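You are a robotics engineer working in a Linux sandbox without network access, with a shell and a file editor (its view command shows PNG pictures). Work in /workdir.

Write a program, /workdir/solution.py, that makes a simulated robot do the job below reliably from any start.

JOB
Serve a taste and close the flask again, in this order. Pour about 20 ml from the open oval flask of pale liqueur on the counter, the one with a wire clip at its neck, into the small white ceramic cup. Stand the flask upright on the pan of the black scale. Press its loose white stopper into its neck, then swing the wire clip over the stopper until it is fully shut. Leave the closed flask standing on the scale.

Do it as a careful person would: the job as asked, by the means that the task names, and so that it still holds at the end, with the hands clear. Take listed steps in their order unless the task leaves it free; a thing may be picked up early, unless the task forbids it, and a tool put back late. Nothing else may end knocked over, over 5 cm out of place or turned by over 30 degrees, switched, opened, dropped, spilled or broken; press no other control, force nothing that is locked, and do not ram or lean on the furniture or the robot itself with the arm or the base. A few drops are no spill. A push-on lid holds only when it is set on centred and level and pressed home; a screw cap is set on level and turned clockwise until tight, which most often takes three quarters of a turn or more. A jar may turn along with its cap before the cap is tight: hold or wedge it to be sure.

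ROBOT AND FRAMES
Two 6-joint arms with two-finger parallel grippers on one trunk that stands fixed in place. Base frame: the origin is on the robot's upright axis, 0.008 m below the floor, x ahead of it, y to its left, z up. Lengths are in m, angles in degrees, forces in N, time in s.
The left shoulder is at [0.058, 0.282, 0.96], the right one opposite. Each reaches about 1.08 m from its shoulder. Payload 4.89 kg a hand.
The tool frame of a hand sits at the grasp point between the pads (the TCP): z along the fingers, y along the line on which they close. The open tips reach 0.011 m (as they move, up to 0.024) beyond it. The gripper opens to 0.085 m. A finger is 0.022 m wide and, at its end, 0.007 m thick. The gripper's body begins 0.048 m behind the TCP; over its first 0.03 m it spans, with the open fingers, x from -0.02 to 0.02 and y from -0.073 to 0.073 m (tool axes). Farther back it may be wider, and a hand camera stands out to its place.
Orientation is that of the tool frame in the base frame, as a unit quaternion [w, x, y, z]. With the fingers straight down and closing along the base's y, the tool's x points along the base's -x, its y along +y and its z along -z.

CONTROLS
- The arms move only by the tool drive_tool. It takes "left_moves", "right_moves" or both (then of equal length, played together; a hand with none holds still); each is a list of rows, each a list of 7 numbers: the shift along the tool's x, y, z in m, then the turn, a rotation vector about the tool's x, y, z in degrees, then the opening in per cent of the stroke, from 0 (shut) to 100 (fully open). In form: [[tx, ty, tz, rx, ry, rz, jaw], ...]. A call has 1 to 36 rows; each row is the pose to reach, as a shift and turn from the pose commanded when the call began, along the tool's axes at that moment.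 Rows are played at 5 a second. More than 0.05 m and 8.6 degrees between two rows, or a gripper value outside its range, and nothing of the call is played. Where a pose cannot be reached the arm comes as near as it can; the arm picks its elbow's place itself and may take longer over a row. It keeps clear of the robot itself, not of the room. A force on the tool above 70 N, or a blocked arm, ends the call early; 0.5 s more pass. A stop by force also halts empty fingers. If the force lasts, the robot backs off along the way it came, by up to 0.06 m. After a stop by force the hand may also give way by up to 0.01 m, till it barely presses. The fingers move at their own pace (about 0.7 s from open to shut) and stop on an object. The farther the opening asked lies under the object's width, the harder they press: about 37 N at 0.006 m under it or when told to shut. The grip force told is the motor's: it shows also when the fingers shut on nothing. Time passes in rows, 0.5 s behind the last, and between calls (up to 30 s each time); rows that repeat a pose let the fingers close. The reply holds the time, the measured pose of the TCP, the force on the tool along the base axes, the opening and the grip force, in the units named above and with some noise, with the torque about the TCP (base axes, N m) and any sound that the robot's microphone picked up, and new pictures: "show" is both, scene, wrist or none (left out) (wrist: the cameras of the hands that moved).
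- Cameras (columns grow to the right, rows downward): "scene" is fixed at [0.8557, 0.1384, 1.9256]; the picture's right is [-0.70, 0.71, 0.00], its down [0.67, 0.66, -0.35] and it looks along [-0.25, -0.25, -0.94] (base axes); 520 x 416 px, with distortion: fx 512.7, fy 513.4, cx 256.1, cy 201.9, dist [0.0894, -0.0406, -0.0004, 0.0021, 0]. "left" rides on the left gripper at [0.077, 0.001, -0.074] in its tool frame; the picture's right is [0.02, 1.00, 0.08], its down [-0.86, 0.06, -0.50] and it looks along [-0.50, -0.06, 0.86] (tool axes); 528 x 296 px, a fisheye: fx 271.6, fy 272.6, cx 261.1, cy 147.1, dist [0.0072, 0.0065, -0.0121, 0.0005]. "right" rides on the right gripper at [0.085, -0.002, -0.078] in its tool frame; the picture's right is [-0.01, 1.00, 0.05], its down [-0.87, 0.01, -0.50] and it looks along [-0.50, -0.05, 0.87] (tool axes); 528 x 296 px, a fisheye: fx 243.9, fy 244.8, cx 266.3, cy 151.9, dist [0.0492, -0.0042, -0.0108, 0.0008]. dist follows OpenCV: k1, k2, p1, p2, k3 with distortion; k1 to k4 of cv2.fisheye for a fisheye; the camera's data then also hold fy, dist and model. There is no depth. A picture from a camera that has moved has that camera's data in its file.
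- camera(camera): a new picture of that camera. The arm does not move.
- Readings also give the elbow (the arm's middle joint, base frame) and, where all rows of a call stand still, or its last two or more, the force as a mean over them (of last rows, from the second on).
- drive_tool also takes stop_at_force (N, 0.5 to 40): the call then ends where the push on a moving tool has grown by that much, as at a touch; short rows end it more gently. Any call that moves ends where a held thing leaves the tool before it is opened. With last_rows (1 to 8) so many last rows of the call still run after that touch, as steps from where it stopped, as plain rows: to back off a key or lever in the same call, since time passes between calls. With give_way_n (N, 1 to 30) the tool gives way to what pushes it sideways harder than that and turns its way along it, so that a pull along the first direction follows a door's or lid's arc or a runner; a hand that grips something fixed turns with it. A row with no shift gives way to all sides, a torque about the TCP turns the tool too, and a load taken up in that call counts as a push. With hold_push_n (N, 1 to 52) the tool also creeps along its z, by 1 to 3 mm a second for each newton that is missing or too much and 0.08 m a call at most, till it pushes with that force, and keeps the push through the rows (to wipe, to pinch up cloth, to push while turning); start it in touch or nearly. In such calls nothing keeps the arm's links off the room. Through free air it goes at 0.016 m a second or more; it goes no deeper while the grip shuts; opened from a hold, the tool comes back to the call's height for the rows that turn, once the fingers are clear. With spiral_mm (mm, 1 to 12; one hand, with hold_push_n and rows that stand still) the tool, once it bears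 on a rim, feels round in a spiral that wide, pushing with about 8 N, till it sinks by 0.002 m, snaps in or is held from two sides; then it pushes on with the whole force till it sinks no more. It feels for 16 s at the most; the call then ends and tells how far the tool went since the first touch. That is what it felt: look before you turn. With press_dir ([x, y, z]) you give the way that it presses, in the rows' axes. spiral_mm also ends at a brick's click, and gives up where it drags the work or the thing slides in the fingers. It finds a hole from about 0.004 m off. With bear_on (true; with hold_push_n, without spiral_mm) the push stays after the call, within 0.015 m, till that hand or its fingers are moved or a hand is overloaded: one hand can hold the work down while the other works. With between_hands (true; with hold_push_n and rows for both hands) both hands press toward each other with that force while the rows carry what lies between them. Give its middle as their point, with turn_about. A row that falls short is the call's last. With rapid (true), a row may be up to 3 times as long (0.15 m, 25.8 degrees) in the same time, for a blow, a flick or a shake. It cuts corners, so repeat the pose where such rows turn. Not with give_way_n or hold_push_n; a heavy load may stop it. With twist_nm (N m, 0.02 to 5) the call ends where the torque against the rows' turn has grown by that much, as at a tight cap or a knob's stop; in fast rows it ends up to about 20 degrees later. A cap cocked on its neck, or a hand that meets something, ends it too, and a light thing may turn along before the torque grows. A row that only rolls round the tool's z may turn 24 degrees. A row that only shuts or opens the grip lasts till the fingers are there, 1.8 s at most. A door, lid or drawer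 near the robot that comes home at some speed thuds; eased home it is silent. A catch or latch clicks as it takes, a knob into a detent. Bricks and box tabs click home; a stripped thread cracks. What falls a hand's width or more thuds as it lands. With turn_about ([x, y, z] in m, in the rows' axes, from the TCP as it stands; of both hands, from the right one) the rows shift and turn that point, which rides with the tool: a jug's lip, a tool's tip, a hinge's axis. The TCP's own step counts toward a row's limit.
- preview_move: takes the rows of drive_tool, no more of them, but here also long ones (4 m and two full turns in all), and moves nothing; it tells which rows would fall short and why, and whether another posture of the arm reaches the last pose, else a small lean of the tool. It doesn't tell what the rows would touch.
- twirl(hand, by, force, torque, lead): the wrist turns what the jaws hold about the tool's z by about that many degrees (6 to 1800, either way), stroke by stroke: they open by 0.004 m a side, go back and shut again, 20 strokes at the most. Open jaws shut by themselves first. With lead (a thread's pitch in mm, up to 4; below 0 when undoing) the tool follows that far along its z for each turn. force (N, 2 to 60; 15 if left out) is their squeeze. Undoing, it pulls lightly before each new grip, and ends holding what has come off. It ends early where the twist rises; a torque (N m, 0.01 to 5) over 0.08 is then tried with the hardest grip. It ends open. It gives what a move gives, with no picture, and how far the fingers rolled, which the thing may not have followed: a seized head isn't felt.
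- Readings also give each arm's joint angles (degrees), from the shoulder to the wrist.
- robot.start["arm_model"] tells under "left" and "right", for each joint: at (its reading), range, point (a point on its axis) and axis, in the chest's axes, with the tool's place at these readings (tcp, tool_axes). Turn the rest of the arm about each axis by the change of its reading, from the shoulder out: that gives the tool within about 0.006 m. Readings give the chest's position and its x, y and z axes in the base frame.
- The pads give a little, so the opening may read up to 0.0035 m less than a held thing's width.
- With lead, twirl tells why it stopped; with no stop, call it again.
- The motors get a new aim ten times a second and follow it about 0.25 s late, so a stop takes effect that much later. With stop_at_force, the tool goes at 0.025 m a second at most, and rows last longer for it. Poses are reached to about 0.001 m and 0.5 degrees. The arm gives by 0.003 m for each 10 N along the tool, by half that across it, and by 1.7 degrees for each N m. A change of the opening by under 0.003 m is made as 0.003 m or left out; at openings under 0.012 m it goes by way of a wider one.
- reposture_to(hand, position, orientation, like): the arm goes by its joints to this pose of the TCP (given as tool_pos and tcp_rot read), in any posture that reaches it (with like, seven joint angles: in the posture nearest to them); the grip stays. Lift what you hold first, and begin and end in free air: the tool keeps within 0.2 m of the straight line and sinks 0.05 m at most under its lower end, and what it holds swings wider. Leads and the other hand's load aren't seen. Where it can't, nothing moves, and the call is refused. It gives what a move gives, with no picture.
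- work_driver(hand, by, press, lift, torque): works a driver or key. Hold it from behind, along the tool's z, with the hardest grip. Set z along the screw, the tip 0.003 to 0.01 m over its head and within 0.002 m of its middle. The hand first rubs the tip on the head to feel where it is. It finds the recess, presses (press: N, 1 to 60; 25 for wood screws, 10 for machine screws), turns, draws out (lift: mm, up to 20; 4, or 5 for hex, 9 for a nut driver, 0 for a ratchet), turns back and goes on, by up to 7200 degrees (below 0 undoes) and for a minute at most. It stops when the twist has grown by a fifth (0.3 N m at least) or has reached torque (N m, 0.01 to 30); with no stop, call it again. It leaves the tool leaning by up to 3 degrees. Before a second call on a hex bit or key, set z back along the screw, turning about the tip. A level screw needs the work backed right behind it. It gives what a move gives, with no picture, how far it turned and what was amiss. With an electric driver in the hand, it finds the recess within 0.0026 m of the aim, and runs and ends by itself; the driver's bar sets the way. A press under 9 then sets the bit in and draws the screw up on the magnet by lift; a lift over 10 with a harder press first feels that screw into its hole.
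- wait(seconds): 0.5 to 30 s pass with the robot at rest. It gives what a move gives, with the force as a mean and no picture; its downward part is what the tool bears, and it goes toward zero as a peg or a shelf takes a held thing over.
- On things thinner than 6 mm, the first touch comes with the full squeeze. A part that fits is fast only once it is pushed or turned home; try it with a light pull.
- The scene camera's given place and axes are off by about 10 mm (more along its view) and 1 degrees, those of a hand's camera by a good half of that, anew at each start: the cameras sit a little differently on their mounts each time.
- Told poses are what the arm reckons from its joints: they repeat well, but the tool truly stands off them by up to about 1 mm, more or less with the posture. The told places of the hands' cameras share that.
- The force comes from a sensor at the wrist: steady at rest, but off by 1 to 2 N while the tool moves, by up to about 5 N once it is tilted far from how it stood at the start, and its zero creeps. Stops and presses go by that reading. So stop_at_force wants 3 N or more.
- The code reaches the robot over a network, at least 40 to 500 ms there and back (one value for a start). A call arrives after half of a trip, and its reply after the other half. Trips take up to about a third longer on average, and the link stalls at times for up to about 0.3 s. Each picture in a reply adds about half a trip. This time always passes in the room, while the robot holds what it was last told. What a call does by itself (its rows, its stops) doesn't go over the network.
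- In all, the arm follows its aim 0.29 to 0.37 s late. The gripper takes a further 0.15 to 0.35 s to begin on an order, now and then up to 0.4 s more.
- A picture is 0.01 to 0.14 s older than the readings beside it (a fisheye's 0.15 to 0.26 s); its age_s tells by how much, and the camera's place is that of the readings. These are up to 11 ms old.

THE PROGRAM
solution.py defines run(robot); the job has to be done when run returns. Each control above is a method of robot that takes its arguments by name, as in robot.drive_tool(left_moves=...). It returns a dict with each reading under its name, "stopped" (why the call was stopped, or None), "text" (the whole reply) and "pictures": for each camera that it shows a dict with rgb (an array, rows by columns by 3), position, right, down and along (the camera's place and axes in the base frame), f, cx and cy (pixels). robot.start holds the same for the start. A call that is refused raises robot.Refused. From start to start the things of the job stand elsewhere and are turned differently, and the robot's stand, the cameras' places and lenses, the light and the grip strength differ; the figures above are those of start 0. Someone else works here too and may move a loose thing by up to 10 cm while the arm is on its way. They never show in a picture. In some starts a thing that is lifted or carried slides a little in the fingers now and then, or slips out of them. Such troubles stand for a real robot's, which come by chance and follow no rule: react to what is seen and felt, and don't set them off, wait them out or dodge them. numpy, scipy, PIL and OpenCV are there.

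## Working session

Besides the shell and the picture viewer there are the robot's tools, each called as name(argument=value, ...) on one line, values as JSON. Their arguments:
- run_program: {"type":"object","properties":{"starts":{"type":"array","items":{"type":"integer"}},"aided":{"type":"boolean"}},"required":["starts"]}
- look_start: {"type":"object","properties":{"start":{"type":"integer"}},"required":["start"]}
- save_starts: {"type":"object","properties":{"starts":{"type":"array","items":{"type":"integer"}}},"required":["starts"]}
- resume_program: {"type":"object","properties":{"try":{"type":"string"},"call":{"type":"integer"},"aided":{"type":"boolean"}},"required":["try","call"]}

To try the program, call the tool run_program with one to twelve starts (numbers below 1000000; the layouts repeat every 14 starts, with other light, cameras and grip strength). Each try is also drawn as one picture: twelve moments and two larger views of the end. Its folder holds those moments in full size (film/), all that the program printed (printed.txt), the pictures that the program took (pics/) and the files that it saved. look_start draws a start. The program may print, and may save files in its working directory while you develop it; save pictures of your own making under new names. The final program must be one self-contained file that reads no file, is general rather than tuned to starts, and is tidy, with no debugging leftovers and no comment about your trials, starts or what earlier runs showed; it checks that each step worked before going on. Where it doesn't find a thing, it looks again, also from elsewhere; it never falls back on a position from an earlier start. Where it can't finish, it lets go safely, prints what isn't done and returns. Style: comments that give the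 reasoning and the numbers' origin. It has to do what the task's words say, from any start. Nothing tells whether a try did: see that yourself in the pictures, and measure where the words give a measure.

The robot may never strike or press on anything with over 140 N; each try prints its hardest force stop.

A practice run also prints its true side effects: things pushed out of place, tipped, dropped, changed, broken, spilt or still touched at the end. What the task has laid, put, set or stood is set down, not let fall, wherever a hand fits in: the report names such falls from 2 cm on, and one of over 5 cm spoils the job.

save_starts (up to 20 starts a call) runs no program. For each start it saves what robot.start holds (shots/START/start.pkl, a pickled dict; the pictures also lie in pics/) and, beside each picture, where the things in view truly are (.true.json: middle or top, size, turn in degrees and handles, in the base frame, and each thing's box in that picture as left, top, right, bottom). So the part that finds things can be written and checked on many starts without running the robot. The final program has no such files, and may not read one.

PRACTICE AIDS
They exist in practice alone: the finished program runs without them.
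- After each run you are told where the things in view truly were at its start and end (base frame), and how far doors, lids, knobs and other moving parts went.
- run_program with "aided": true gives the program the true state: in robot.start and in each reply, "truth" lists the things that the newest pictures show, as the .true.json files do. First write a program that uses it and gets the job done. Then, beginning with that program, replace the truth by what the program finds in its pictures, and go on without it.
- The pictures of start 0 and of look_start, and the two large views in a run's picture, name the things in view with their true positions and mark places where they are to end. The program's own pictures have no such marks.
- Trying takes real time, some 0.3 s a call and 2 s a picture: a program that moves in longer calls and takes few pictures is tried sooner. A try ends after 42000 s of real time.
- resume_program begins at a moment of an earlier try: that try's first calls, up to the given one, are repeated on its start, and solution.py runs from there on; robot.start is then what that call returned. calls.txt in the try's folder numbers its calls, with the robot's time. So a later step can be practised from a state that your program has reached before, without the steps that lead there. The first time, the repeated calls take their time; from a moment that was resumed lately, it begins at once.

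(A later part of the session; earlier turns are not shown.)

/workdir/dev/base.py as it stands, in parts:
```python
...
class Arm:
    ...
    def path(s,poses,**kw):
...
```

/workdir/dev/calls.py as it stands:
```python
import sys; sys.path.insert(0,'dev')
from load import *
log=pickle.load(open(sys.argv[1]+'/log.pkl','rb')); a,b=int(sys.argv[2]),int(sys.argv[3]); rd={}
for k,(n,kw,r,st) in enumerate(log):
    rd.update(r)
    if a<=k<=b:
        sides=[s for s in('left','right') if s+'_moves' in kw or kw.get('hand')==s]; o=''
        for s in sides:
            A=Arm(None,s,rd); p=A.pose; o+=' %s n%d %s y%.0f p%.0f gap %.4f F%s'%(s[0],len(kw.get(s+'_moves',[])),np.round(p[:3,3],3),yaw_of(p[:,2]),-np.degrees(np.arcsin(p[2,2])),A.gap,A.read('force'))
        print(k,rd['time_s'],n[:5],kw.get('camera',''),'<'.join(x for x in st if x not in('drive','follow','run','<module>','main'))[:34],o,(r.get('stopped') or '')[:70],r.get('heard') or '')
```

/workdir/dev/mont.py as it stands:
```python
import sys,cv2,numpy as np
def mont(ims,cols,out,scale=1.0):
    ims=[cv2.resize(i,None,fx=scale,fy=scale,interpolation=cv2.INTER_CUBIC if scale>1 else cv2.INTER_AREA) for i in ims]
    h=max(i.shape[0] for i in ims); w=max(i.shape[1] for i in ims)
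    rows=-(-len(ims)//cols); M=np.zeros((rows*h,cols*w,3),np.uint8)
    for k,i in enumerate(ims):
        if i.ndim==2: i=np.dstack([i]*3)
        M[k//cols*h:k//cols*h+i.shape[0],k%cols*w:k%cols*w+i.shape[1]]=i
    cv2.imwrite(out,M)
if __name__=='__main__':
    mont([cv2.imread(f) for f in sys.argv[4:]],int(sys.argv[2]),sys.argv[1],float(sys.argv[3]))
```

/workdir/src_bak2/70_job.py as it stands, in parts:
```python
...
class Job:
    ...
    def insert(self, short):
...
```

run_program(starts=[73,76,77,78,79,80,81,82,83,84,85,86], aided=true)

```text
start 73: the program ran to its end; ended at 477 s after 242 calls; force stops 0; side effects: none; picture: runs/044_start73/film.png
truly, at the start (base frame, m): large clip top flask middle [0.867, -0.015, 0.948], turned -28.0 degrees; ceramic tasting cup middle [0.877, 0.185, 0.886], turned -133.0 degrees; kitchen scale pan top [0.868, -0.3, 0.875], turned -84.0 degrees; wire clip middle [0.855, -0.038, 1.015], turned to 85.0 degrees (shut 0.0, open 85.0)
truly, at the end (base frame, m): large clip top flask middle [0.832, -0.277, 0.966], turned -42.0 degrees; ceramic tasting cup middle [0.877, 0.185, 0.886], turned -133.0 degrees; kitchen scale pan top [0.868, -0.3, 0.875], turned -84.0 degrees; wire clip middle [0.832, -0.277, 1.057], turned to 0.0 degrees (shut 0.0, open 85.0); bottle stopper middle [0.832, -0.277, 1.059], turned -120.0 degrees; kitchen scale tare button middle [0.77, -0.366, 0.876], slid to -0.0 (shut 0.0, open 0.002)
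truly, parts that move: wire clip turns from 0 (shut) to 85 (open) degrees: 85 at the start, -0 to 85 on the way, 0 at the end; top base unit drawer slides from 0 (shut) to 475 (open) mm: 0 at the start, 0 to 0 on the way, 0 at the end; kitchen scale tare button slides from 0 (shut) to 2 (open) mm: -0 at the start, -0 to -0 on the way, -0 at the end; second base unit drawer slides from 0 (shut) to 475 (open) mm: 0 at the start, 0 to 0 on the way, 0 at the end; second top base unit drawer slides from 0 (shut) to 475 (open) mm: 0 at the start, 0 to 0 on the way, 0 at the end; second second base unit drawer slides from 0 (shut) to 475 (open) mm: 0 at the start, 0 to 0 on the way, 0 at the end
Done: the cup holds about 21 ml, and the closed flask is on the scale.

start 76: the program ran to its end; ended at 1110 s after 424 calls; force stops 0; side effects: none; picture: runs/044_start76/film.png
truly, at the start (base frame, m): large clip top flask middle [0.778, 0.259, 0.936], turned 66.0 degrees; ceramic tasting cup middle [0.805, 0.381, 0.874], turned -30.0 degrees; kitchen scale pan top [0.843, -0.099, 0.863], turned -73.0 degrees; wire clip middle [0.802, 0.249, 1.003], turned to 85.0 degrees (shut 0.0, open 85.0); screw cap middle [0.829, 0.654, 1.06], turned -47.0 degrees; limoncello tasting bottle middle [0.829, 0.654, 0.956], turned -47.0 degrees
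truly, at the end (base frame, m): large clip top flask middle [0.836, -0.104, 0.954], turned -36.0 degrees; ceramic tasting cup middle [0.805, 0.381, 0.874], turned -30.0 degrees; kitchen scale pan top [0.843, -0.099, 0.863], turned -73.0 degrees; wire clip middle [0.836, -0.104, 1.045], turned to 0.0 degrees (shut 0.0, open 85.0); bottle stopper middle [0.836, -0.104, 1.048], turned -150.0 degrees
truly, parts that move: wire clip turns from 0 (shut) to 85 (open) degrees: 85 at the start, -0 to 85 on the way, 0 at the end; top base unit drawer slides from 0 (shut) to 475 (open) mm: 0 at the start, 0 to 0 on the way, 0 at the end; kitchen scale tare button slides from 0 (shut) to 2 (open) mm: -0 at the start, -0 to -0 on the way, -0 at the end; second top base unit drawer slides from 0 (shut) to 475 (open) mm: 0 at the start, 0 to 0 on the way, 0 at the end; second base unit drawer slides from 0 (shut) to 475 (open) mm: 0 at the start, 0 to 0 on the way, 0 at the end
Trouble: a move of the right hand ended early (stopped in row 9 (right hand): the held thing left the tool; the commanded pose is now the measured one).
The stopper has slipped out of the fingers.
Trouble: a move of the right hand ended early (stopped in row 19 (right hand): the held thing left the tool; the commanded pose is now the measured one).
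The stopper has slipped out of the fingers.
Trouble: the fingers didn't get hold of the stopper.
Trouble: the stopper is not where it was.
Done: the cup holds about 23 ml, and the closed flask is on the scale.

start 77: the program ran to its end; ended at 596 s after 265 calls; force stops 0; side effects: none; picture: runs/044_start77/film.png
truly, at the start (base frame, m): large clip top flask middle [0.67, 0.141, 0.947], turned -82.0 degrees; ceramic tasting cup middle [0.683, 0.26, 0.885], turned 57.0 degrees; kitchen scale pan top [0.874, -0.194, 0.874], turned -74.0 degrees; wire clip middle [0.644, 0.138, 1.014], turned to 85.0 degrees (shut 0.0, open 85.0)
truly, at the end (base frame, m): large clip top flask middle [0.874, -0.192, 0.965], turned 148.0 degrees; ceramic tasting cup middle [0.683, 0.26, 0.885], turned 57.0 degrees; kitchen scale pan top [0.874, -0.194, 0.874], turned -74.0 degrees; wire clip middle [0.874, -0.192, 1.055], turned to 0.0 degrees (shut 0.0, open 85.0); bottle stopper middle [0.874, -0.192, 1.058], turned -128.0 degrees
truly, parts that move: wire clip turns from 0 (shut) to 85 (open) degrees: 85 at the start, -0 to 85 on the way, 0 at the end; top base unit drawer slides from 0 (shut) to 475 (open) mm: 0 at the start, 0 to 0 on the way, 0 at the end; kitchen scale tare button slides from 0 (shut) to 2 (open) mm: -0 at the start, -0 to -0 on the way, -0 at the end; second base unit drawer slides from 0 (shut) to 475 (open) mm: 0 at the start, 0 to 0 on the way, 0 at the end
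Done: the cup holds about 19 ml, and the closed flask is on the scale.

start 78: the program ran to its end; ended at 667 s after 260 calls; force stops 0; side effects: none; picture: runs/044_start78/film.png
truly, at the start (base frame, m): large clip top flask middle [0.741, 0.13, 0.949], turned 17.0 degrees; ceramic tasting cup middle [0.763, 0.278, 0.887], turned -180.0 degrees; kitchen scale pan top [0.891, -0.091, 0.876], turned -80.0 degrees; wire clip middle [0.748, 0.105, 1.016], turned to 85.0 degrees (shut 0.0, open 85.0)
truly, at the end (base frame, m): large clip top flask middle [0.89, -0.09, 0.967], turned -33.0 degrees; ceramic tasting cup middle [0.763, 0.278, 0.887], turned -180.0 degrees; kitchen scale pan top [0.891, -0.091, 0.876], turned -80.0 degrees; wire clip middle [0.89, -0.09, 1.058], turned to 0.0 degrees (shut 0.0, open 85.0)
truly, parts that move: wire clip turns from 0 (shut) to 85 (open) degrees: 85 at the start, -0 to 85 on the way, 0 at the end; top base unit drawer slides from 0 (shut) to 475 (open) mm: 0 at the start, 0 to 0 on the way, 0 at the end; kitchen scale tare button slides from 0 (shut) to 2 (open) mm: -0 at the start, -0 to -0 on the way, -0 at the end; second top base unit drawer slides from 0 (shut) to 475 (open) mm: 0 at the start, 0 to 0 on the way, 0 at the end; second base unit drawer slides from 0 (shut) to 475 (open) mm: 0 at the start, 0 to 0 on the way, 0 at the end
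Trouble: the fingers didn't get hold of the clip.
Done: the cup holds about 23 ml, and the closed flask is on the scale.

start 79: the program ran to its end; ended at 636 s after 250 calls; force stops 0; side effects: none; picture: runs/044_start79/film.png
truly, at the start (base frame, m): large clip top flask middle [0.775, -0.03, 0.951], turned -138.0 degrees; ceramic tasting cup middle [0.765, 0.093, 0.889], turned 79.0 degrees; kitchen scale pan top [0.852, -0.265, 0.878], turned -80.0 degrees; wire clip middle [0.758, -0.011, 1.018], turned to 85.0 degrees (shut 0.0, open 85.0)
truly, at the end (base frame, m): large clip top flask middle [0.842, -0.262, 0.969], turned 143.0 degrees; ceramic tasting cup middle [0.765, 0.093, 0.889], turned 79.0 degrees; kitchen scale pan top [0.852, -0.265, 0.878], turned -80.0 degrees; wire clip middle [0.842, -0.262, 1.06], turned to 0.0 degrees (shut 0.0, open 85.0); bottle stopper middle [0.842, -0.262, 1.062], turned -53.0 degrees; kitchen scale tare button middle [0.759, -0.337, 0.879], slid to -0.0 (shut 0.0, open 0.002)
truly, parts that move: wire clip turns from 0 (shut) to 85 (open) degrees: 85 at the start, -0 to 85 on the way, 0 at the end; top base unit drawer slides from 0 (shut) to 475 (open) mm: 0 at the start, 0 to 0 on the way, 0 at the end; kitchen scale tare button slides from 0 (shut) to 2 (open) mm: -0 at the start, -0 to -0 on the way, -0 at the end; second base unit drawer slides from 0 (shut) to 475 (open) mm: 0 at the start, 0 to 0 on the way, 0 at the end; second second base unit drawer slides from 0 (shut) to 475 (open) mm: 0 at the start, 0 to 0 on the way, 0 at the end
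Done: the cup holds about 20 ml, and the closed flask is on the scale.

start 80: the program ran to its end; ended at 597 s after 268 calls; force stops 0; side effects: none; picture: runs/044_start80/film.png
truly, at the start (base frame, m): large clip top flask middle [0.764, 0.217, 0.931], turned 85.0 degrees; ceramic tasting cup middle [0.837, 0.368, 0.869], turned 115.0 degrees; kitchen scale pan top [0.899, -0.142, 0.858], turned -74.0 degrees; wire clip middle [0.789, 0.215, 0.998], turned to 85.0 degrees (shut 0.0, open 85.0)
truly, at the end (base frame, m): large clip top flask middle [0.898, -0.144, 0.949], turned -23.0 degrees; ceramic tasting cup middle [0.837, 0.368, 0.869], turned 115.0 degrees; kitchen scale pan top [0.899, -0.142, 0.858], turned -74.0 degrees; wire clip middle [0.898, -0.144, 1.04], turned to 0.0 degrees (shut 0.0, open 85.0)
truly, parts that move: wire clip turns from 0 (shut) to 85 (open) degrees: 85 at the start, -0 to 85 on the way, 0 at the end; kitchen scale tare button slides from 0 (shut) to 2 (open) mm: -0 at the start, -0 to -0 on the way, -0 at the end; second base unit drawer slides from 0 (shut) to 475 (open) mm: 0 at the start, 0 to 0 on the way, 0 at the end; top base unit drawer slides from 0 (shut) to 475 (open) mm: 0 at the start, 0 to 0 on the way, 0 at the end
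Done: the cup holds about 20 ml, and the closed flask is on the scale.

start 81: the program ran to its end; ended at 517 s after 237 calls; force stops 0; side effects: none; picture: runs/044_start81/film.png
truly, at the start (base frame, m): large clip top flask middle [0.804, 0.036, 0.949], turned -66.0 degrees; ceramic tasting cup middle [0.693, 0.247, 0.887], turned 76.0 degrees; kitchen scale pan top [0.836, -0.115, 0.876], turned -67.0 degrees; wire clip middle [0.781, 0.026, 1.016], turned to 85.0 degrees (shut 0.0, open 85.0); kitchen scale tare button middle [0.763, -0.207, 0.877], slid to -0.0 (shut 0.0, open 0.002)
truly, at the end (base frame, m): large clip top flask middle [0.828, -0.121, 0.967], turned -36.0 degrees; ceramic tasting cup middle [0.693, 0.247, 0.887], turned 76.0 degrees; kitchen scale pan top [0.836, -0.115, 0.876], turned -67.0 degrees; wire clip middle [0.828, -0.121, 1.058], turned to 0.0 degrees (shut 0.0, open 85.0); bottle stopper middle [0.828, -0.121, 1.061], turned -141.0 degrees; kitchen scale tare button middle [0.763, -0.207, 0.877], slid to -0.0 (shut 0.0, open 0.002)
truly, parts that move: wire clip turns from 0 (shut) to 85 (open) degrees: 85 at the start, -0 to 85 on the way, 0 at the end; kitchen scale tare button slides from 0 (shut) to 2 (open) mm: -0 at the start, -0 to -0 on the way, -0 at the end; top base unit drawer slides from 0 (shut) to 475 (open) mm: 0 at the start, 0 to 0 on the way, 0 at the end; second top base unit drawer slides from 0 (shut) to 475 (open) mm: 0 at the start, 0 to 0 on the way, 0 at the end
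Done: the cup holds about 19 ml, and the closed flask is on the scale.

start 82: the program ran to its end; ended at 683 s after 271 calls; force stops 0; side effects: none; picture: runs/044_start82/film.png
truly, at the start (base frame, m): large clip top flask middle [0.596, -0.073, 0.938], turned -73.0 degrees; ceramic tasting cup middle [0.58, 0.057, 0.876], turned 160.0 degrees; kitchen scale pan top [0.777, -0.293, 0.865], turned -94.0 degrees; wire clip middle [0.571, -0.081, 1.005], turned to 85.0 degrees (shut 0.0, open 85.0); kitchen scale tare button middle [0.669, -0.34, 0.866], slid to -0.0 (shut 0.0, open 0.002); kitchen scale middle [0.759, -0.291, 0.856], turned -94.0 degrees
truly, at the end (base frame, m): large clip top flask middle [0.753, -0.274, 0.956], turned -47.0 degrees; ceramic tasting cup middle [0.58, 0.057, 0.876], turned 160.0 degrees; kitchen scale pan top [0.777, -0.293, 0.865], turned -94.0 degrees; wire clip middle [0.753, -0.274, 1.047], turned to 0.0 degrees (shut 0.0, open 85.0); bottle stopper middle [0.753, -0.274, 1.05], turned -54.0 degrees; kitchen scale tare button middle [0.669, -0.34, 0.866], slid to -0.0 (shut 0.0, open 0.002); kitchen scale middle [0.759, -0.291, 0.856], turned -94.0 degrees
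truly, parts that move: wire clip turns from 0 (shut) to 85 (open) degrees: 85 at the start, 0 to 85 on the way, 0 at the end; kitchen scale tare button slides from 0 (shut) to 2 (open) mm: -0 at the start, -0 to -0 on the way, -0 at the end; top base unit drawer slides from 0 (shut) to 475 (open) mm: 0 at the start, 0 to 0 on the way, 0 at the end; second base unit drawer slides from 0 (shut) to 475 (open) mm: 0 at the start, 0 to 0 on the way, 0 at the end
Done: the cup holds about 19 ml, and the closed flask is on the scale.

start 83: the program ran to its end; ended at 519 s after 249 calls; force stops 0; side effects: none; picture: runs/044_start83/film.png
truly, at the start (base frame, m): large clip top flask middle [0.755, 0.12, 0.948], turned -26.0 degrees; ceramic tasting cup middle [0.806, 0.212, 0.887], turned -100.0 degrees; kitchen scale pan top [0.914, -0.108, 0.875], turned -68.0 degrees; wire clip middle [0.743, 0.097, 1.016], turned to 85.0 degrees (shut 0.0, open 85.0)
truly, at the end (base frame, m): large clip top flask middle [0.911, -0.112, 0.966], turned -36.0 degrees; ceramic tasting cup middle [0.806, 0.212, 0.887], turned -100.0 degrees; kitchen scale pan top [0.914, -0.108, 0.875], turned -68.0 degrees; wire clip middle [0.911, -0.112, 1.057], turned to 0.0 degrees (shut 0.0, open 85.0)
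truly, parts that move: wire clip turns from 0 (shut) to 85 (open) degrees: 85 at the start, -0 to 85 on the way, 0 at the end; top base unit drawer slides from 0 (shut) to 475 (open) mm: 0 at the start, 0 to 0 on the way, 0 at the end; kitchen scale tare button slides from 0 (shut) to 2 (open) mm: -0 at the start, -0 to -0 on the way, -0 at the end; second top base unit drawer slides from 0 (shut) to 475 (open) mm: 0 at the start, 0 to 0 on the way, 0 at the end; second base unit drawer slides from 0 (shut) to 475 (open) mm: 0 at the start, 0 to 0 on the way, 0 at the end
Done: the cup holds about 19 ml, and the closed flask is on the scale.

start 84: the program ran to its end; ended at 503 s after 232 calls; force stops 0; side effects: none; picture: runs/044_start84/film.png
truly, at the start (base frame, m): large clip top flask middle [0.786, 0.139, 0.949], turned 13.0 degrees; ceramic tasting cup middle [0.643, 0.173, 0.887], turned -179.0 degrees; kitchen scale pan top [0.863, -0.131, 0.876], turned -88.0 degrees; wire clip middle [0.792, 0.114, 1.016], turned to 85.0 degrees (shut 0.0, open 85.0)
truly, at the end (base frame, m): large clip top flask middle [0.859, -0.13, 0.967], turned -37.0 degrees; ceramic tasting cup middle [0.643, 0.173, 0.887], turned -179.0 degrees; kitchen scale pan top [0.863, -0.131, 0.876], turned -88.0 degrees; wire clip middle [0.859, -0.13, 1.058], turned to 0.0 degrees (shut 0.0, open 85.0); bottle stopper middle [0.859, -0.13, 1.061], turned -120.0 degrees; kitchen scale tare button middle [0.761, -0.19, 0.877], slid to -0.0 (shut 0.0, open 0.002)
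truly, parts that move: wire clip turns from 0 (shut) to 85 (open) degrees: 85 at the start, 0 to 85 on the way, 0 at the end; top base unit drawer slides from 0 (shut) to 475 (open) mm: 0 at the start, 0 to 0 on the way, 0 at the end; kitchen scale tare button slides from 0 (shut) to 2 (open) mm: -0 at the start, -0 to -0 on the way, -0 at the end; second top base unit drawer slides from 0 (shut) to 475 (open) mm: 0 at the start, 0 to 0 on the way, 0 at the end
Done: the cup holds about 20 ml, and the closed flask is on the scale.

start 85: the program ran to its end; ended at 486 s after 243 calls; force stops 0; side effects: none; picture: runs/044_start85/film.png
truly, at the start (base frame, m): large clip top flask middle [0.665, 0.025, 0.942], turned -28.0 degrees; ceramic tasting cup middle [0.849, 0.042, 0.88], turned 112.0 degrees; kitchen scale pan top [0.885, -0.254, 0.869], turned -73.0 degrees; wire clip middle [0.653, 0.002, 1.009], turned to 85.0 degrees (shut 0.0, open 85.0)
truly, at the end (base frame, m): large clip top flask middle [0.847, -0.236, 0.96], turned -39.0 degrees; ceramic tasting cup middle [0.849, 0.042, 0.88], turned 112.0 degrees; kitchen scale pan top [0.885, -0.254, 0.869], turned -73.0 degrees; wire clip middle [0.847, -0.236, 1.05], turned to 0.0 degrees (shut 0.0, open 85.0); bottle stopper middle [0.847, -0.236, 1.053], turned -142.0 degrees
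truly, parts that move: wire clip turns from 0 (shut) to 85 (open) degrees: 85 at the start, -0 to 85 on the way, 0 at the end; top base unit drawer slides from 0 (shut) to 475 (open) mm: 0 at the start, 0 to 0 on the way, 0 at the end; kitchen scale tare button slides from 0 (shut) to 2 (open) mm: -0 at the start, -0 to -0 on the way, -0 at the end; second base unit drawer slides from 0 (shut) to 475 (open) mm: 0 at the start, 0 to 0 on the way, 0 at the end; second top base unit drawer slides from 0 (shut) to 475 (open) mm: 0 at the start, 0 to 0 on the way, 0 at the end; second second base unit drawer slides from 0 (shut) to 475 (open) mm: 0 at the start, 0 to 0 on the way, 0 at the end
Done: the cup holds about 20 ml, and the closed flask is on the scale.

start 86: the program ran to its end; ended at 729 s after 288 calls; force stops 0; side effects: none; picture: runs/044_start86/film.png
truly, at the start (base frame, m): large clip top flask middle [0.811, -0.103, 0.949], turned -110.0 degrees; ceramic tasting cup middle [0.676, 0.021, 0.888], turned -44.0 degrees; kitchen scale pan top [0.796, -0.368, 0.876], turned -99.0 degrees; wire clip middle [0.786, -0.095, 1.017], turned to 85.0 degrees (shut 0.0, open 85.0)
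truly, at the end (base frame, m): large clip top flask middle [0.77, -0.336, 0.967], turned 142.0 degrees; ceramic tasting cup middle [0.676, 0.021, 0.888], turned -44.0 degrees; kitchen scale pan top [0.796, -0.368, 0.876], turned -99.0 degrees; wire clip middle [0.77, -0.336, 1.058], turned to 0.0 degrees (shut 0.0, open 85.0); bottle stopper middle [0.77, -0.336, 1.061], turned -52.0 degrees; kitchen scale tare button middle [0.684, -0.405, 0.877], slid to -0.0 (shut 0.0, open 0.002); kitchen scale middle [0.778, -0.365, 0.867], turned -99.0 degrees
truly, parts that move: wire clip turns from 0 (shut) to 85 (open) degrees: 85 at the start, -0 to 85 on the way, 0 at the end; kitchen scale tare button slides from 0 (shut) to 2 (open) mm: -0 at the start, -0 to -0 on the way, -0 at the end; top base unit drawer slides from 0 (shut) to 475 (open) mm: 0 at the start, 0 to 0 on the way, 0 at the end; second top base unit drawer slides from 0 (shut) to 475 (open) mm: 0 at the start, 0 to 0 on the way, 0 at the end; second base unit drawer slides from 0 (shut) to 475 (open) mm: 0 at the start, 0 to 0 on the way, 0 at the end; second second base unit drawer slides from 0 (shut) to 475 (open) mm: 0 at the start, 0 to 0 on the way, 0 at the end
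Done: the cup holds about 19 ml, and the closed flask is on the scale.
```

```bash
cd /workdir; export OMP_NUM_THREADS=1; python dev/t_press2.py runs/044_* | cut -c1-200; for d in runs/044_*; do echo $d $(grep " cup [0-9]" $d/debug.txt | awk '$3>0{printf "%s ", $3}'); done; cat dev/t_w.py | head -30
```

```text
044_start73 203 push R[  1.2 -39.7  26.9] yawR -0.1 gap 21.6  =>  L yaw 1.6 gap 22.9 | F[ -5 -49   0] tq[-0.78  0.03  0.15] fl yaw 3 tilt 0 clip 0.5* click
044_start76 397 push R[ -0.7 -40.3  27.3] yawR -1.1 gap 21.7  =>  L yaw -0.6 gap 22.4 | F[ -3 -25  -1] tq[-0.3  -0.07  0.11] fl yaw 1 tilt 1 clip -0.0* click
044_start77 243 pull R[  0.3 -20.8  36.3] yawR 0.4 gap 21.6  =>  L yaw 0.8 gap 22.4 | F[ -2 -11   0] tq[-0.22 -0.01 -0.12] fl yaw 0 tilt 0 clip -0.0* click
044_start78 241 push R[  0.6 -40.   27.2] yawR 1.3 gap 22.0  =>  L yaw 2.8 gap 22.4 | F[ 1 -8 -1] tq[ 0.    0.05 -0.06] fl yaw 1 tilt 0 clip -0.0* click
044_start79 229 pull R[ -0.5 -18.9  34.6] yawR -0.8 gap 21.5  =>  L yaw -3.6 gap 22.4 | F[  0 -10  -1] tq[-0.12 -0.   -0.03] fl yaw -1 tilt 0 clip -0.0* click
044_start80 246 push R[  0.2 -39.4  26.7] yawR 0.1 gap 22.1  =>  L yaw -0.0 gap 22.4 | F[  0 -14   0] tq[-0.17 -0.02  0.06] fl yaw 0 tilt 1 clip -0.0* click
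044_start81 215 push R[  0.2 -39.6  26.2] yawR -0.1 gap 21.8  =>  L yaw 0.2 gap 22.7 | F[  0 -11   0] tq[-0.09  0.04  0.06] fl yaw 1 tilt 0 clip -0.0* click
044_start82 249 push R[ -1.1 -40.2  27.9] yawR 0.1 gap 21.6  =>  L yaw 1.5 gap 22.4 | F[ -2 -14   3] tq[-0.1   0.01  0.06] fl yaw 1 tilt 1 clip 0.1* click
044_start83 215 push R[ -1.1 -38.4  25.4] yawR 0.6 gap 21.7  =>  L yaw 2.8 gap 22.4 | F[ -3 -36  -1] tq[-0.7   0.21  0.15] fl yaw 3 tilt 0 clip -0.0* click
044_start84 209 push R[  1.4 -39.4  26.1] yawR 1.0 gap 21.6  =>  L yaw 0.5 gap 22.4 | F[ -3 -18   0] tq[-0.45 -0.02  0.13] fl yaw 1 tilt 0 clip 0.5* click
044_start85 215 push R[  0.4 -39.8  27.4] yawR 0.4 gap 21.6  =>  L yaw 0.7 gap 22.8 | F[ -2 -22   1] tq[-0.32  0.07  0.11] fl yaw 2 tilt 2 clip -0.0* click
044_start86 257 pull R[ -0.5 -20.5  34.8] yawR -0.6 gap 21.6  =>  L yaw -1.4 gap 22.4 | F[ -1 -30  -1] tq[-0.66  0.05 -0.09] fl yaw -2 tilt 0 clip -0.0* click
runs/044_start73 3.9 6.5 13.9 16.2 18.0 20.4 20.7
runs/044_start76 4.6 6.0 9.4 17.4 18.3 18.9 19.2 21.6 22.5
runs/044_start77 8.0 10.4 12.3 15.1 16.5 17.4 19.5 19.2
runs/044_start78 3.9 7.8 14.0 13.4 16.2 19.2 21.3 22.5
runs/044_start79 5.8 10.4 11.8 14.8 16.2 17.4 19.2 20.1 20.1
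runs/044_start80 6.5 11.5 13.7 17.4 17.7 19.2 19.5 19.5
runs/044_start81 3.9 8.8 10.1 15.4 15.6 16.2 18.9 18.9 20.4 19.5
runs/044_start82 6.5 9.9 14.5 15.1 16.8 18.0 19.5 19.5
runs/044_start83 4.1 10.4 12.8 18.0 17.1 19.5 19.5
runs/044_start84 10.9 12.0 15.4 16.2 18.0 18.9 20.1 20.4
runs/044_start85 4.3 6.0 11.2 15.6 17.4 17.7 18.5 20.0 20.0
runs/044_start86 4.8 8.3 12.3 14.0 15.7 17.1 18.6 19.8 19.5
import sys,glob,cv2,numpy as np
cv2.imwrite('/workdir/pics/m.png',np.hstack([np.vstack([cv2.resize(cv2.imread(f),None,fx=1.5,fy=1.5) for f in (sorted(glob.glob(d+'/w[0-9]*.png'))*2)[:2]]) for d in sys.argv[1:]]))
```

```bash
cd /workdir && sed -n '/STEP fill_cup/,$p' runs/044_start76/debug.txt | cut -c1-170
```

```text
83 STEP fill_cup
86 cup 0.0 tilt 56.1
86 track_flask flask sup 0.27 moved 0.0 0.0 err [ 0.5 -0.7 -0.4] tilt 55.9/56
89 cup 0.0 tilt 60.2
89 track_flask flask sup 0.26 moved 0.1 0.0 err [ 0.2 -0.7 -0.9] tilt 60.1/60
92 cup 0.0 tilt 64.4
92 track_flask flask sup 0.29 moved 0.1 0.1 err [-0.2 -1.1 -1.1] tilt 64.1/64
95 cup 0.0 tilt 68.3
95 track_flask flask sup 0.29 moved 0.0 0.0 err [-0.7 -0.3 -0.3] tilt 68.0/68
98 cup 0.0 tilt 70.3
98 track_flask flask sup 0.29 moved 0.1 0.0 err [ 0.1 -1.2 -0.7] tilt 70.0/70
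101 cup 0.0 tilt 72.3
101 track_flask flask sup 0.31 moved 0.3 0.7 err [ 1.2 -1.2 -1.3] tilt 72.6/72
104 cup 0.0 tilt 74.5
104 track_flask flask sup 0.36 moved 0.8 0.1 err [ 1.  -1.3 -0.9] tilt 74.5/75
107 cup 0.0 tilt 76.4
107 track_flask flask sup 0.36 moved 0.0 0.0 err [ 0.7 -0.7 -0.5] tilt 76.5/76
110 cup 0.0 tilt 78.9
110 track_flask flask sup 0.40 moved 0.2 0.2 err [ 0.5 -0.9 -0.1] tilt 78.8/79
113 cup 0.0 tilt 80.9
113 track_flask flask sup 0.40 moved 0.1 0.1 err [-0.4 -0.7 -0. ] tilt 80.6/81
116 cup 4.6 tilt 82.6
116 track_flask flask sup 0.40 moved 0.0 0.1 err [-1.1 -0.4 -0.1] tilt 82.3/83
119 cup 6.0 tilt 82.7
119 track_flask flask sup 0.38 moved 0.2 0.1 err [-0.9 -0.5  0.1] tilt 82.3/83
122 cup 9.4 tilt 84.2
122 track_flask flask sup 0.36 moved 0.2 0.1 err [-1.  -0.6  0.5] tilt 83.8/84
125 cup 17.4 tilt 84.5
125 track_flask flask sup 0.37 moved 0.8 0.3 err [-0.6 -0.3  0.2] tilt 84.0/84
128 cup 18.3 tilt 81.6
128 track_flask flask sup 0.40 moved 1.4 0.4 err [-0.7  0.1 -0.2] tilt 81.2/82
131 cup 18.9 tilt 82.5
131 track_flask flask sup 0.39 moved 0.3 0.3 err [-1.2 -0.6 -0.3] tilt 82.1/82
134 cup 19.2 tilt 82.7
134 track_flask flask sup 0.36 moved 0.9 0.2 err [ 0.1 -1.1  0.2] tilt 82.4/83
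137 cup 21.6 tilt 83.4
140 cup 22.5 tilt 0.1
140 STEP stand
148 track_flask flask sup 0.40 moved 0.7 0.1 err [ 0.4  0.5 -1.2] tilt 1.7/1 yaw 2.6
148 confirm scale sup 0.53 moved 0.0 0.0 err [-0.2  0.7 -0.2] tilt 0.0/0
155 confirm flask sup 0.36 moved 2.2 0.1 err [-1.1  1.  -0.1] tilt 0.0/0 yaw 2.3
156 STEP plug
156 STEP stand
166 lie 0 yaw -0 sup 0.59 true 0 [0.859, 0.067, 0.854] [0.858 0.068 0.845]
170 confirm stopper sup 0.65 moved 0.4 0.0 err [-0.6  0.2 -0.7] tilt 0.0/0
173 confirm stopper sup 0.63 moved 0.3 0.0 err [-0.3 -0.  -0.7] tilt 0.0/0
178 EVENT ['travel', 'face_flask'] thud stopped in row 9 (right hand): the held thing left the tool; the commanded pose is now the measured one
178 plug RAISED Trouble('a move of the right hand ended early (stopped in row 9 (right hand): the held thing left the tool; the commanded pose is now the measured one)')
178 STEP recover
191 find stopper sup 0.51 size 0.995 err [ 0.   1.  -3.8] tilt 0.0/90
191 STEP plug
191 STEP stand
200 lie 90 yaw 37 sup 0.45 true 90 [0.853, 0.053, 0.857] [0.855 0.055 0.845]
204 confirm stopper sup 0.38 moved 0.0 0.0 err [ 2.2  2.1 -3.7] tilt 0.0/90
207 confirm stopper sup 0.39 moved 0.4 0.0 err [ 2.1  1.7 -3.7] tilt 0.0/90
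214 EVENT ['travel', 'lay_stopper'] None stopped in row 19 (right hand): the held thing left the tool; the commanded pose is now the measured one
214 plug RAISED Trouble('a move of the right hand ended early (stopped in row 19 (right hand): the held thing left the tool; the commanded pose is now the measured one)')
214 STEP recover
234 find stopper sup 0.54 size 0.999 err [-0.3  0.9 -3.7] tilt 0.0/90
234 STEP plug
234 STEP stand
242 lie 49 yaw 171 sup 0.48 true 90 [0.747, 0.303, 0.857] [0.747 0.304 0.845]
248 confirm stopper sup 0.42 moved 0.4 0.0 err [ 0.8  0.8 -3.7] tilt 0.0/90
251 confirm stopper sup 0.32 moved 0.3 0.0 err [ 1.1  0.9 -3.7] tilt 0.0/90
254 EVENT ['clasp', 'take_stopper'] None stopped in row 3 (right hand): the held thing left the tool; the commanded pose is now the measured one
255 plug RAISED Trouble("the fingers didn't get hold of the stopper")
255 STEP recover
259 STEP plug
259 STEP stand
267 lie 49 yaw 3 sup 0.05 true 49 [0.78, 0.273, 0.856] [0.748 0.302 0.845]
267 plug RAISED Trouble('the stopper is not where it was')
267 STEP recover
280 find stopper sup 0.58 size 1.000 err [-0.4 -1.9 -2.7] tilt 0.0/49
280 STEP plug
280 STEP stand
288 lie 49 yaw -80 sup 0.50 true 49 [0.78, 0.273, 0.856] [0.781 0.27  0.845]
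293 confirm stopper sup 0.58 moved 1.5 0.0 err [-0.2 -1.9 -2.7] tilt 0.0/49
296 confirm stopper sup 0.60 moved 0.3 0.0 err [ 0.  -1.7 -2.7] tilt 0.0/49
313 lie 0 yaw 0 sup 0.58 true 0 [0.8, 0.139, 0.854] [0.8   0.138 0.845]
317 confirm stopper sup 0.65 moved 0.5 0.0 err [-0.1 -0.9 -0.7] tilt 0.0/0
320 confirm stopper sup 0.63 moved 0.8 0.0 err [ 0.6 -0.6 -0.7] tilt 0.0/0
331 confirm flask sup 0.30 moved 1.0 0.2 err [-0.9  0.  -0.1] tilt 0.0/0 yaw 2.5
335 flask_held flask sup 0.23 moved 2.5 0.0 err [-1.2 -1.2 -0.1] tilt 0.0/1 yaw 2.5
335 plug stopper sup 0.51 moved 1.0 0.0 err [-0.1 -0.7 -1.4] tilt 0.5/0
338 EVENT ['plug', 'g'] snap stopped in row 8 (right hand): it sank and bears again, or is held from two sides; the commanded pose is now the measured one
343 STEP shut_clip
343 STEP stand
346 clip 85 85.0 sup 0.41 err [-0.5 -0.3 -0.1] tilt 0.0/0 yaw 0.6
349 confirm flask sup 0.42 moved 0.1 0.2 err [-0.5 -0.3 -0.1] tilt 0.0/0 yaw 0.5
353 flask_held flask sup 0.46 moved 0.4 0.6 err [-0.6 -0.7 -0.1] tilt 0.0/0 yaw -0.2
384 clip 5 5.6 sup 0.35 err [-0.5  0.2 -0.1] tilt 0.0/0 yaw -0.5
389 confirm flask sup 0.37 moved 0.3 1.6 err [-0.3 -0.1 -0.1] tilt 0.0/0 yaw -2.0
393 flask_held flask sup 0.31 moved 1.6 1.1 err [-0.8 -1.6 -0.1] tilt 0.0/0 yaw -0.9
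406 EVENT ['shut_clip', 'g'] click 
418 clip 1 0.0 sup 0.30 err [ 0.2  0.3 -0.1] tilt 0.0/0 yaw -2.6
418 STEP finish
422 confirm flask sup 0.31 moved 0.3 1.5 err [ 0.1  0.6 -0.1] tilt 0.0/0 yaw -1.1
```

```bash
cd /workdir && sed -n '/STEP fill_cup/,$p' runs/044_start78/debug.txt | cut -c1-170
```

```text
49 STEP fill_cup
52 cup 0.0 tilt 55.8
52 track_flask flask sup 0.28 moved 0.5 0.9 err [-1.7  0.4  1.3] tilt 55.3/56
55 cup 0.0 tilt 59.7
55 track_flask flask sup 0.28 moved 0.0 0.0 err [-1.  -0.9  0.4] tilt 59.7/60
58 cup 0.0 tilt 63.7
58 track_flask flask sup 0.32 moved 0.0 0.0 err [-1.1 -0.3  0.7] tilt 63.6/64
61 cup 0.0 tilt 68.1
61 track_flask flask sup 0.29 moved 0.0 0.1 err [-1.5 -0.2  0.4] tilt 68.1/68
64 cup 0.0 tilt 70.1
64 track_flask flask sup 0.30 moved 0.2 0.2 err [-0.9 -0.6 -0.4] tilt 70.2/70
67 cup 0.0 tilt 72.1
67 track_flask flask sup 0.32 moved 0.5 0.6 err [-1.6  0.7  1.4] tilt 71.9/72
70 cup 0.0 tilt 74.3
70 track_flask flask sup 0.30 moved 0.0 0.0 err [-0.9 -0.3  0.9] tilt 74.4/74
73 cup 0.0 tilt 76.1
73 track_flask flask sup 0.30 moved 0.0 0.0 err [-0.5 -0.4  0. ] tilt 76.1/76
76 cup 0.0 tilt 78.1
76 track_flask flask sup 0.32 moved 0.0 0.0 err [-0.7  0.1  0.1] tilt 78.1/78
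79 cup 0.0 tilt 80.1
79 track_flask flask sup 0.33 moved 0.1 0.1 err [-1.4 -0.4  0.7] tilt 80.1/80
82 cup 3.9 tilt 82.4
82 track_flask flask sup 0.32 moved 0.0 0.0 err [-1.   0.1  0.4] tilt 82.3/82
85 cup 7.8 tilt 82.7
85 track_flask flask sup 0.34 moved 0.0 0.0 err [-1.2 -0.5  0.6] tilt 82.6/83
88 cup 14.0 tilt 82.6
88 track_flask flask sup 0.29 moved 0.0 0.0 err [-1.4 -0.5  0.6] tilt 82.6/83
91 cup 13.4 tilt 80.7
91 track_flask flask sup 0.32 moved 0.1 0.0 err [-1.8 -1.2  0.2] tilt 80.7/81
94 cup 16.2 tilt 81.2
94 track_flask flask sup 0.32 moved 0.0 0.0 err [-1.3 -1.2  0.2] tilt 81.2/81
97 cup 19.2 tilt 80.8
97 track_flask flask sup 0.32 moved 0.1 0.1 err [-1.5 -1.  -0.1] tilt 80.9/81
100 cup 21.3 tilt 80.1
103 cup 22.5 tilt 0.1
103 STEP stand
111 track_flask flask sup 0.33 moved 0.0 0.0 err [-1.8 -0.8 -0.4] tilt 0.3/0 yaw 2.3
111 confirm scale sup 0.52 moved 0.9 0.0 err [-1.2 -0.1  0.1] tilt 0.0/0
118 confirm flask sup 0.39 moved 0.6 2.9 err [-0.5 -1.5  0.3] tilt 0.0/0 yaw -0.5
119 STEP plug
119 STEP stand
130 lie 0 yaw 1 sup 0.52 true 0 [0.87, 0.112, 0.867] [0.868 0.112 0.858]
134 confirm stopper sup 0.62 moved 0.8 0.0 err [-1.  -0.5 -0.4] tilt 0.0/0
137 confirm stopper sup 0.58 moved 0.5 0.0 err [-0.6 -0.3 -0.4] tilt 0.0/0
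147 confirm flask sup 0.28 moved 0.6 0.0 err [-1.2 -1.7  0.3] tilt 0.0/0 yaw -0.5
151 flask_held flask sup 0.27 moved 1.6 1.1 err [-0.9 -0.1  0.3] tilt 0.0/0 yaw 0.6
151 plug stopper sup 0.51 moved 1.9 0.0 err [-0.  -0.8 -2.4] tilt 0.3/0
154 EVENT ['plug', 'g'] snap stopped in row 8 (right hand): it sank and bears again, or is held from two sides; the commanded pose is now the measured one
159 STEP shut_clip
159 STEP stand
162 clip 85 85.0 sup 0.34 err [-1.  -1.3  0.3] tilt 0.0/0 yaw -0.3
165 confirm flask sup 0.37 moved 0.0 0.1 err [-1.1 -1.3  0.3] tilt 0.0/0 yaw -0.2
169 flask_held flask sup 0.41 moved 0.7 0.0 err [-0.7 -0.7  0.3] tilt 0.0/0 yaw -0.2
179 shut_clip RAISED Trouble("the fingers didn't get hold of the clip")
179 STEP recover
186 STEP shut_clip
186 STEP stand
190 clip 85 85.0 sup 0.34 err [-1.  -0.8  0.3] tilt 0.0/0 yaw 0.1
193 confirm flask sup 0.36 moved 0.0 0.0 err [-1.  -0.8  0.3] tilt 0.0/0 yaw 0.2
197 flask_held flask sup 0.41 moved 0.9 0.2 err [-0.3 -0.2  0.3] tilt 0.0/0 yaw -0.0
228 clip 5 5.5 sup 0.34 err [-1.4 -0.5  0.3] tilt 0.0/0 yaw 1.5
233 confirm flask sup 0.34 moved 0.0 0.0 err [-1.4 -0.5  0.3] tilt 0.0/0 yaw 1.5
237 flask_held flask sup 0.30 moved 0.6 1.1 err [-0.8 -0.5  0.3] tilt 0.0/0 yaw 1.4
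245 EVENT ['shut_clip', 'g'] click 
255 clip 0 0.0 sup 0.30 err [-1.4 -0.5  0.3] tilt 0.0/0 yaw 1.6
255 STEP finish
258 confirm flask sup 0.32 moved 0.0 0.1 err [-1.4 -0.5  0.3] tilt 0.0/0 yaw 1.7
```

```bash
cd /workdir && export OMP_NUM_THREADS=1; python dev/calls.py runs/044_start78 169 180 | cut -c1-190; python dev/calls.py runs/044_start76 173 179 | cut -c1-190;  python dev/calls.py runs/044_start76 207 215 | cut -c1-190; python - <<'EOF'
import sys; sys.path.insert(0,'dev')
from load import *
for d in sorted(glob.glob('runs/044_*'))+sorted(glob.glob('runs/031_*')):
    log=pickle.load(open(d+'/log.pkl','rb'))
    o=[]
    for k,(n,kw,r,st) in enumerate(log):
        if 'clasp' in st and 'swing_clip' in st: o.append('%.1f>%.1f/%.0fN'%(kw['right_moves'][0][6]*.85,r['right_finger_gap']*1000,r['right_grip_force']))
    print(d[-11:],*o)
EOF
```

```text
169 470.7 camer right look<flask_held<__enter__<shut_cli   
170 473.2 drive  grip<swing_clip<shut_clip<succeeds  r n3 [ 0.866 -0.125  1.126] y55 p60 gap 0.0444 F[-0.1  0.4 -1.3]  
171 474.8 drive  move<swing_clip<shut_clip<succeeds  r n2 [ 0.865 -0.126  1.126] y56 p60 gap 0.0444 F[ 0.3  0.6 -1.7]  
172 480.0 drive  move<swing_clip<shut_clip<succeeds  r n17 [ 0.865 -0.127  1.048] y56 p60 gap 0.0444 F[-0.5  0.2 -0.8]  
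173 481.6 wait  force<swing_clip<shut_clip<succeed   
174 483.3 drive  grip<clasp<swing_clip<shut_clip<su  r n3 [ 0.865 -0.127  1.048] y56 p60 gap 0.0444 F[-0.5  0.3 -0.5]  
175 485.5 drive  grip<clasp<swing_clip<shut_clip<su  r n3 [ 0.865 -0.127  1.048] y56 p60 gap 0.0328 F[-0.1  0.  -1. ]  
176 487.7 drive  grip<clasp<swing_clip<shut_clip<su  r n3 [ 0.865 -0.127  1.048] y56 p60 gap 0.0536 F[-0.2  0.5 -0.8]  
177 489.9 drive  grip<flask_held<__exit__<shut_clip  l n3 [ 0.879 -0.084  0.976] y-34 p-0 gap 0.0384 F[ 1.9 -1.7 -1.3]  
178 492.1 drive  grip<flask_held<__exit__<shut_clip  l n3 [ 0.879 -0.084  0.976] y-34 p-0 gap 0.0608 F[ 1.7 -1.8 -1.2]  
179 494.6 drive  move<flask_held<__exit__<shut_clip  l n7 [ 0.814 -0.039  0.976] y-34 p-0 gap 0.0608 F[ 2.  -2.4 -1. ]  
180 497.2 drive  move<nudge<withdraw<recover<succee  r n7 [ 0.842 -0.159  1.118] y56 p60 gap 0.0536 F[-0.3  0.2 -1.6]  
173 468.0 camer scene look<looks<take_stopper<hold_stopp   
174 471.4 drive  move<take_stopper<hold_stopper_upr  r n7 [0.856 0.064 0.873] y50 p60 gap 0.0445 F[-0.5 -0.6  1.1]  
175 473.3 drive  grip<clasp<take_stopper<hold_stopp  r n3 [0.856 0.064 0.873] y50 p60 gap 0.0325 F[-0.7 -0.5  1.2]  
176 475.4 drive  grip<clasp<take_stopper<hold_stopp  r n3 [0.856 0.064 0.873] y50 p60 gap 0.0228 F[-0.5 -0.3  1.2]  
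177 479.3 drive  move<take_stopper<hold_stopper_upr  r n15 [0.833 0.037 0.934] y50 p60 gap 0.0228 F[-0.2 -0.6 -0.1]  
178 482.2 drive  travel<face_flask<flask_held<__ent  r n26 [0.833 0.037 1.069] y50 p60 gap 0.0000 F[-0.4 -0.3  0.4] stopped in row 9 (right hand): the held thing left the tool; the comma thu
179 483.8 drive  grip<recover<succeeds<_main  r n3 [0.833 0.037 1.07 ] y50 p60 gap 0.0000 F[-0.2 -0.3  0. ]  
207 557.0 camer scene look<looks<take_stopper<hold_stopp   
208 560.2 drive  move<take_stopper<hold_stopper_upr  r n7 [0.852 0.052 0.879] y36 p80 gap 0.0441 F[-0.7 -0.7  1.1]  
209 562.1 drive  grip<clasp<take_stopper<hold_stopp  r n3 [0.852 0.052 0.879] y36 p80 gap 0.0329 F[-0.7 -0.4  1. ]  
210 564.0 drive  grip<clasp<take_stopper<hold_stopp  r n3 [0.852 0.052 0.88 ] y36 p80 gap 0.0232 F[ 0.1 -0.1  3.2]  
211 568.0 drive  move<take_stopper<hold_stopper_upr  r n15 [0.842 0.045 0.947] y36 p80 gap 0.0207 F[-0.2 -0.7 -0.2]  
212 576.8 drive  travel<lay_stopper<hold_stopper_up  r n36 [0.845 0.065 0.919] y-9 p74 gap 0.0207 F[-0.4 -0.5  1.1]  
213 584.9 drive  travel<lay_stopper<hold_stopper_up  r n36 [0.829 0.113 0.89 ] y-28 p49 gap 0.0207 F[-0.5 -0.7  1.2]  
214 589.3 drive  travel<lay_stopper<hold_stopper_up  r n36 [0.807 0.135 0.89 ] y-29 p39 gap 0.0000 F[ 0.5 -0.2  1.1] stopped in row 19 (right hand): the held thing left the tool; the comm 
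215 590.8 drive  grip<recover<succeeds<_main  r n3 [0.807 0.135 0.89 ] y-29 p39 gap 0.0000 F[ 0.2 -0.1  1.1]  
044_start73 42.2>41.6/0N 30.5>32.8/18N
044_start76 42.4>43.5/0N 30.7>32.9/17N
044_start77 42.4>42.9/0N 30.7>32.5/16N
044_start78 42.5>44.4/0N 30.8>32.8/3N 53.5>53.6/0N 42.5>42.3/0N 30.8>32.8/4N
044_start79 42.3>41.3/0N 30.6>32.3/18N
044_start80 42.4>41.3/0N 30.7>32.6/14N
044_start81 42.2>43.5/0N 30.5>32.6/15N
044_start82 42.4>41.6/0N 30.7>32.8/16N
044_start83 42.3>43.5/0N 30.6>32.9/18N
044_start84 42.3>41.6/0N 30.6>32.8/16N
044_start85 42.4>44.0/0N 30.7>32.8/17N
044_start86 42.3>41.1/0N 30.6>32.3/16N
031_start44 42.4>41.3/0N 30.7>32.3/16N
031_start49 42.4>44.0/0N 30.7>32.5/17N
031_start50 42.5>44.1/0N 30.8>32.7/18N
031_start51 42.3>41.0/0N 30.6>32.4/20N 42.3>42.5/0N 30.6>32.8/13N
031_start52 42.2>41.1/0N 30.5>32.5/18N
031_start53 42.4>41.5/0N 30.7>32.8/17N
031_start54 42.3>44.0/0N 30.6>32.8/23N
031_start55 42.4>41.1/0N 30.7>32.6/14N
031_start56 42.2>41.6/0N 30.5>32.8/17N
031_start57 42.3>41.6/0N 30.6>32.9/16N
031_start59 42.4>44.0/0N 30.7>32.8/18N
031_start60 42.4>43.9/0N 30.7>32.4/20N
```

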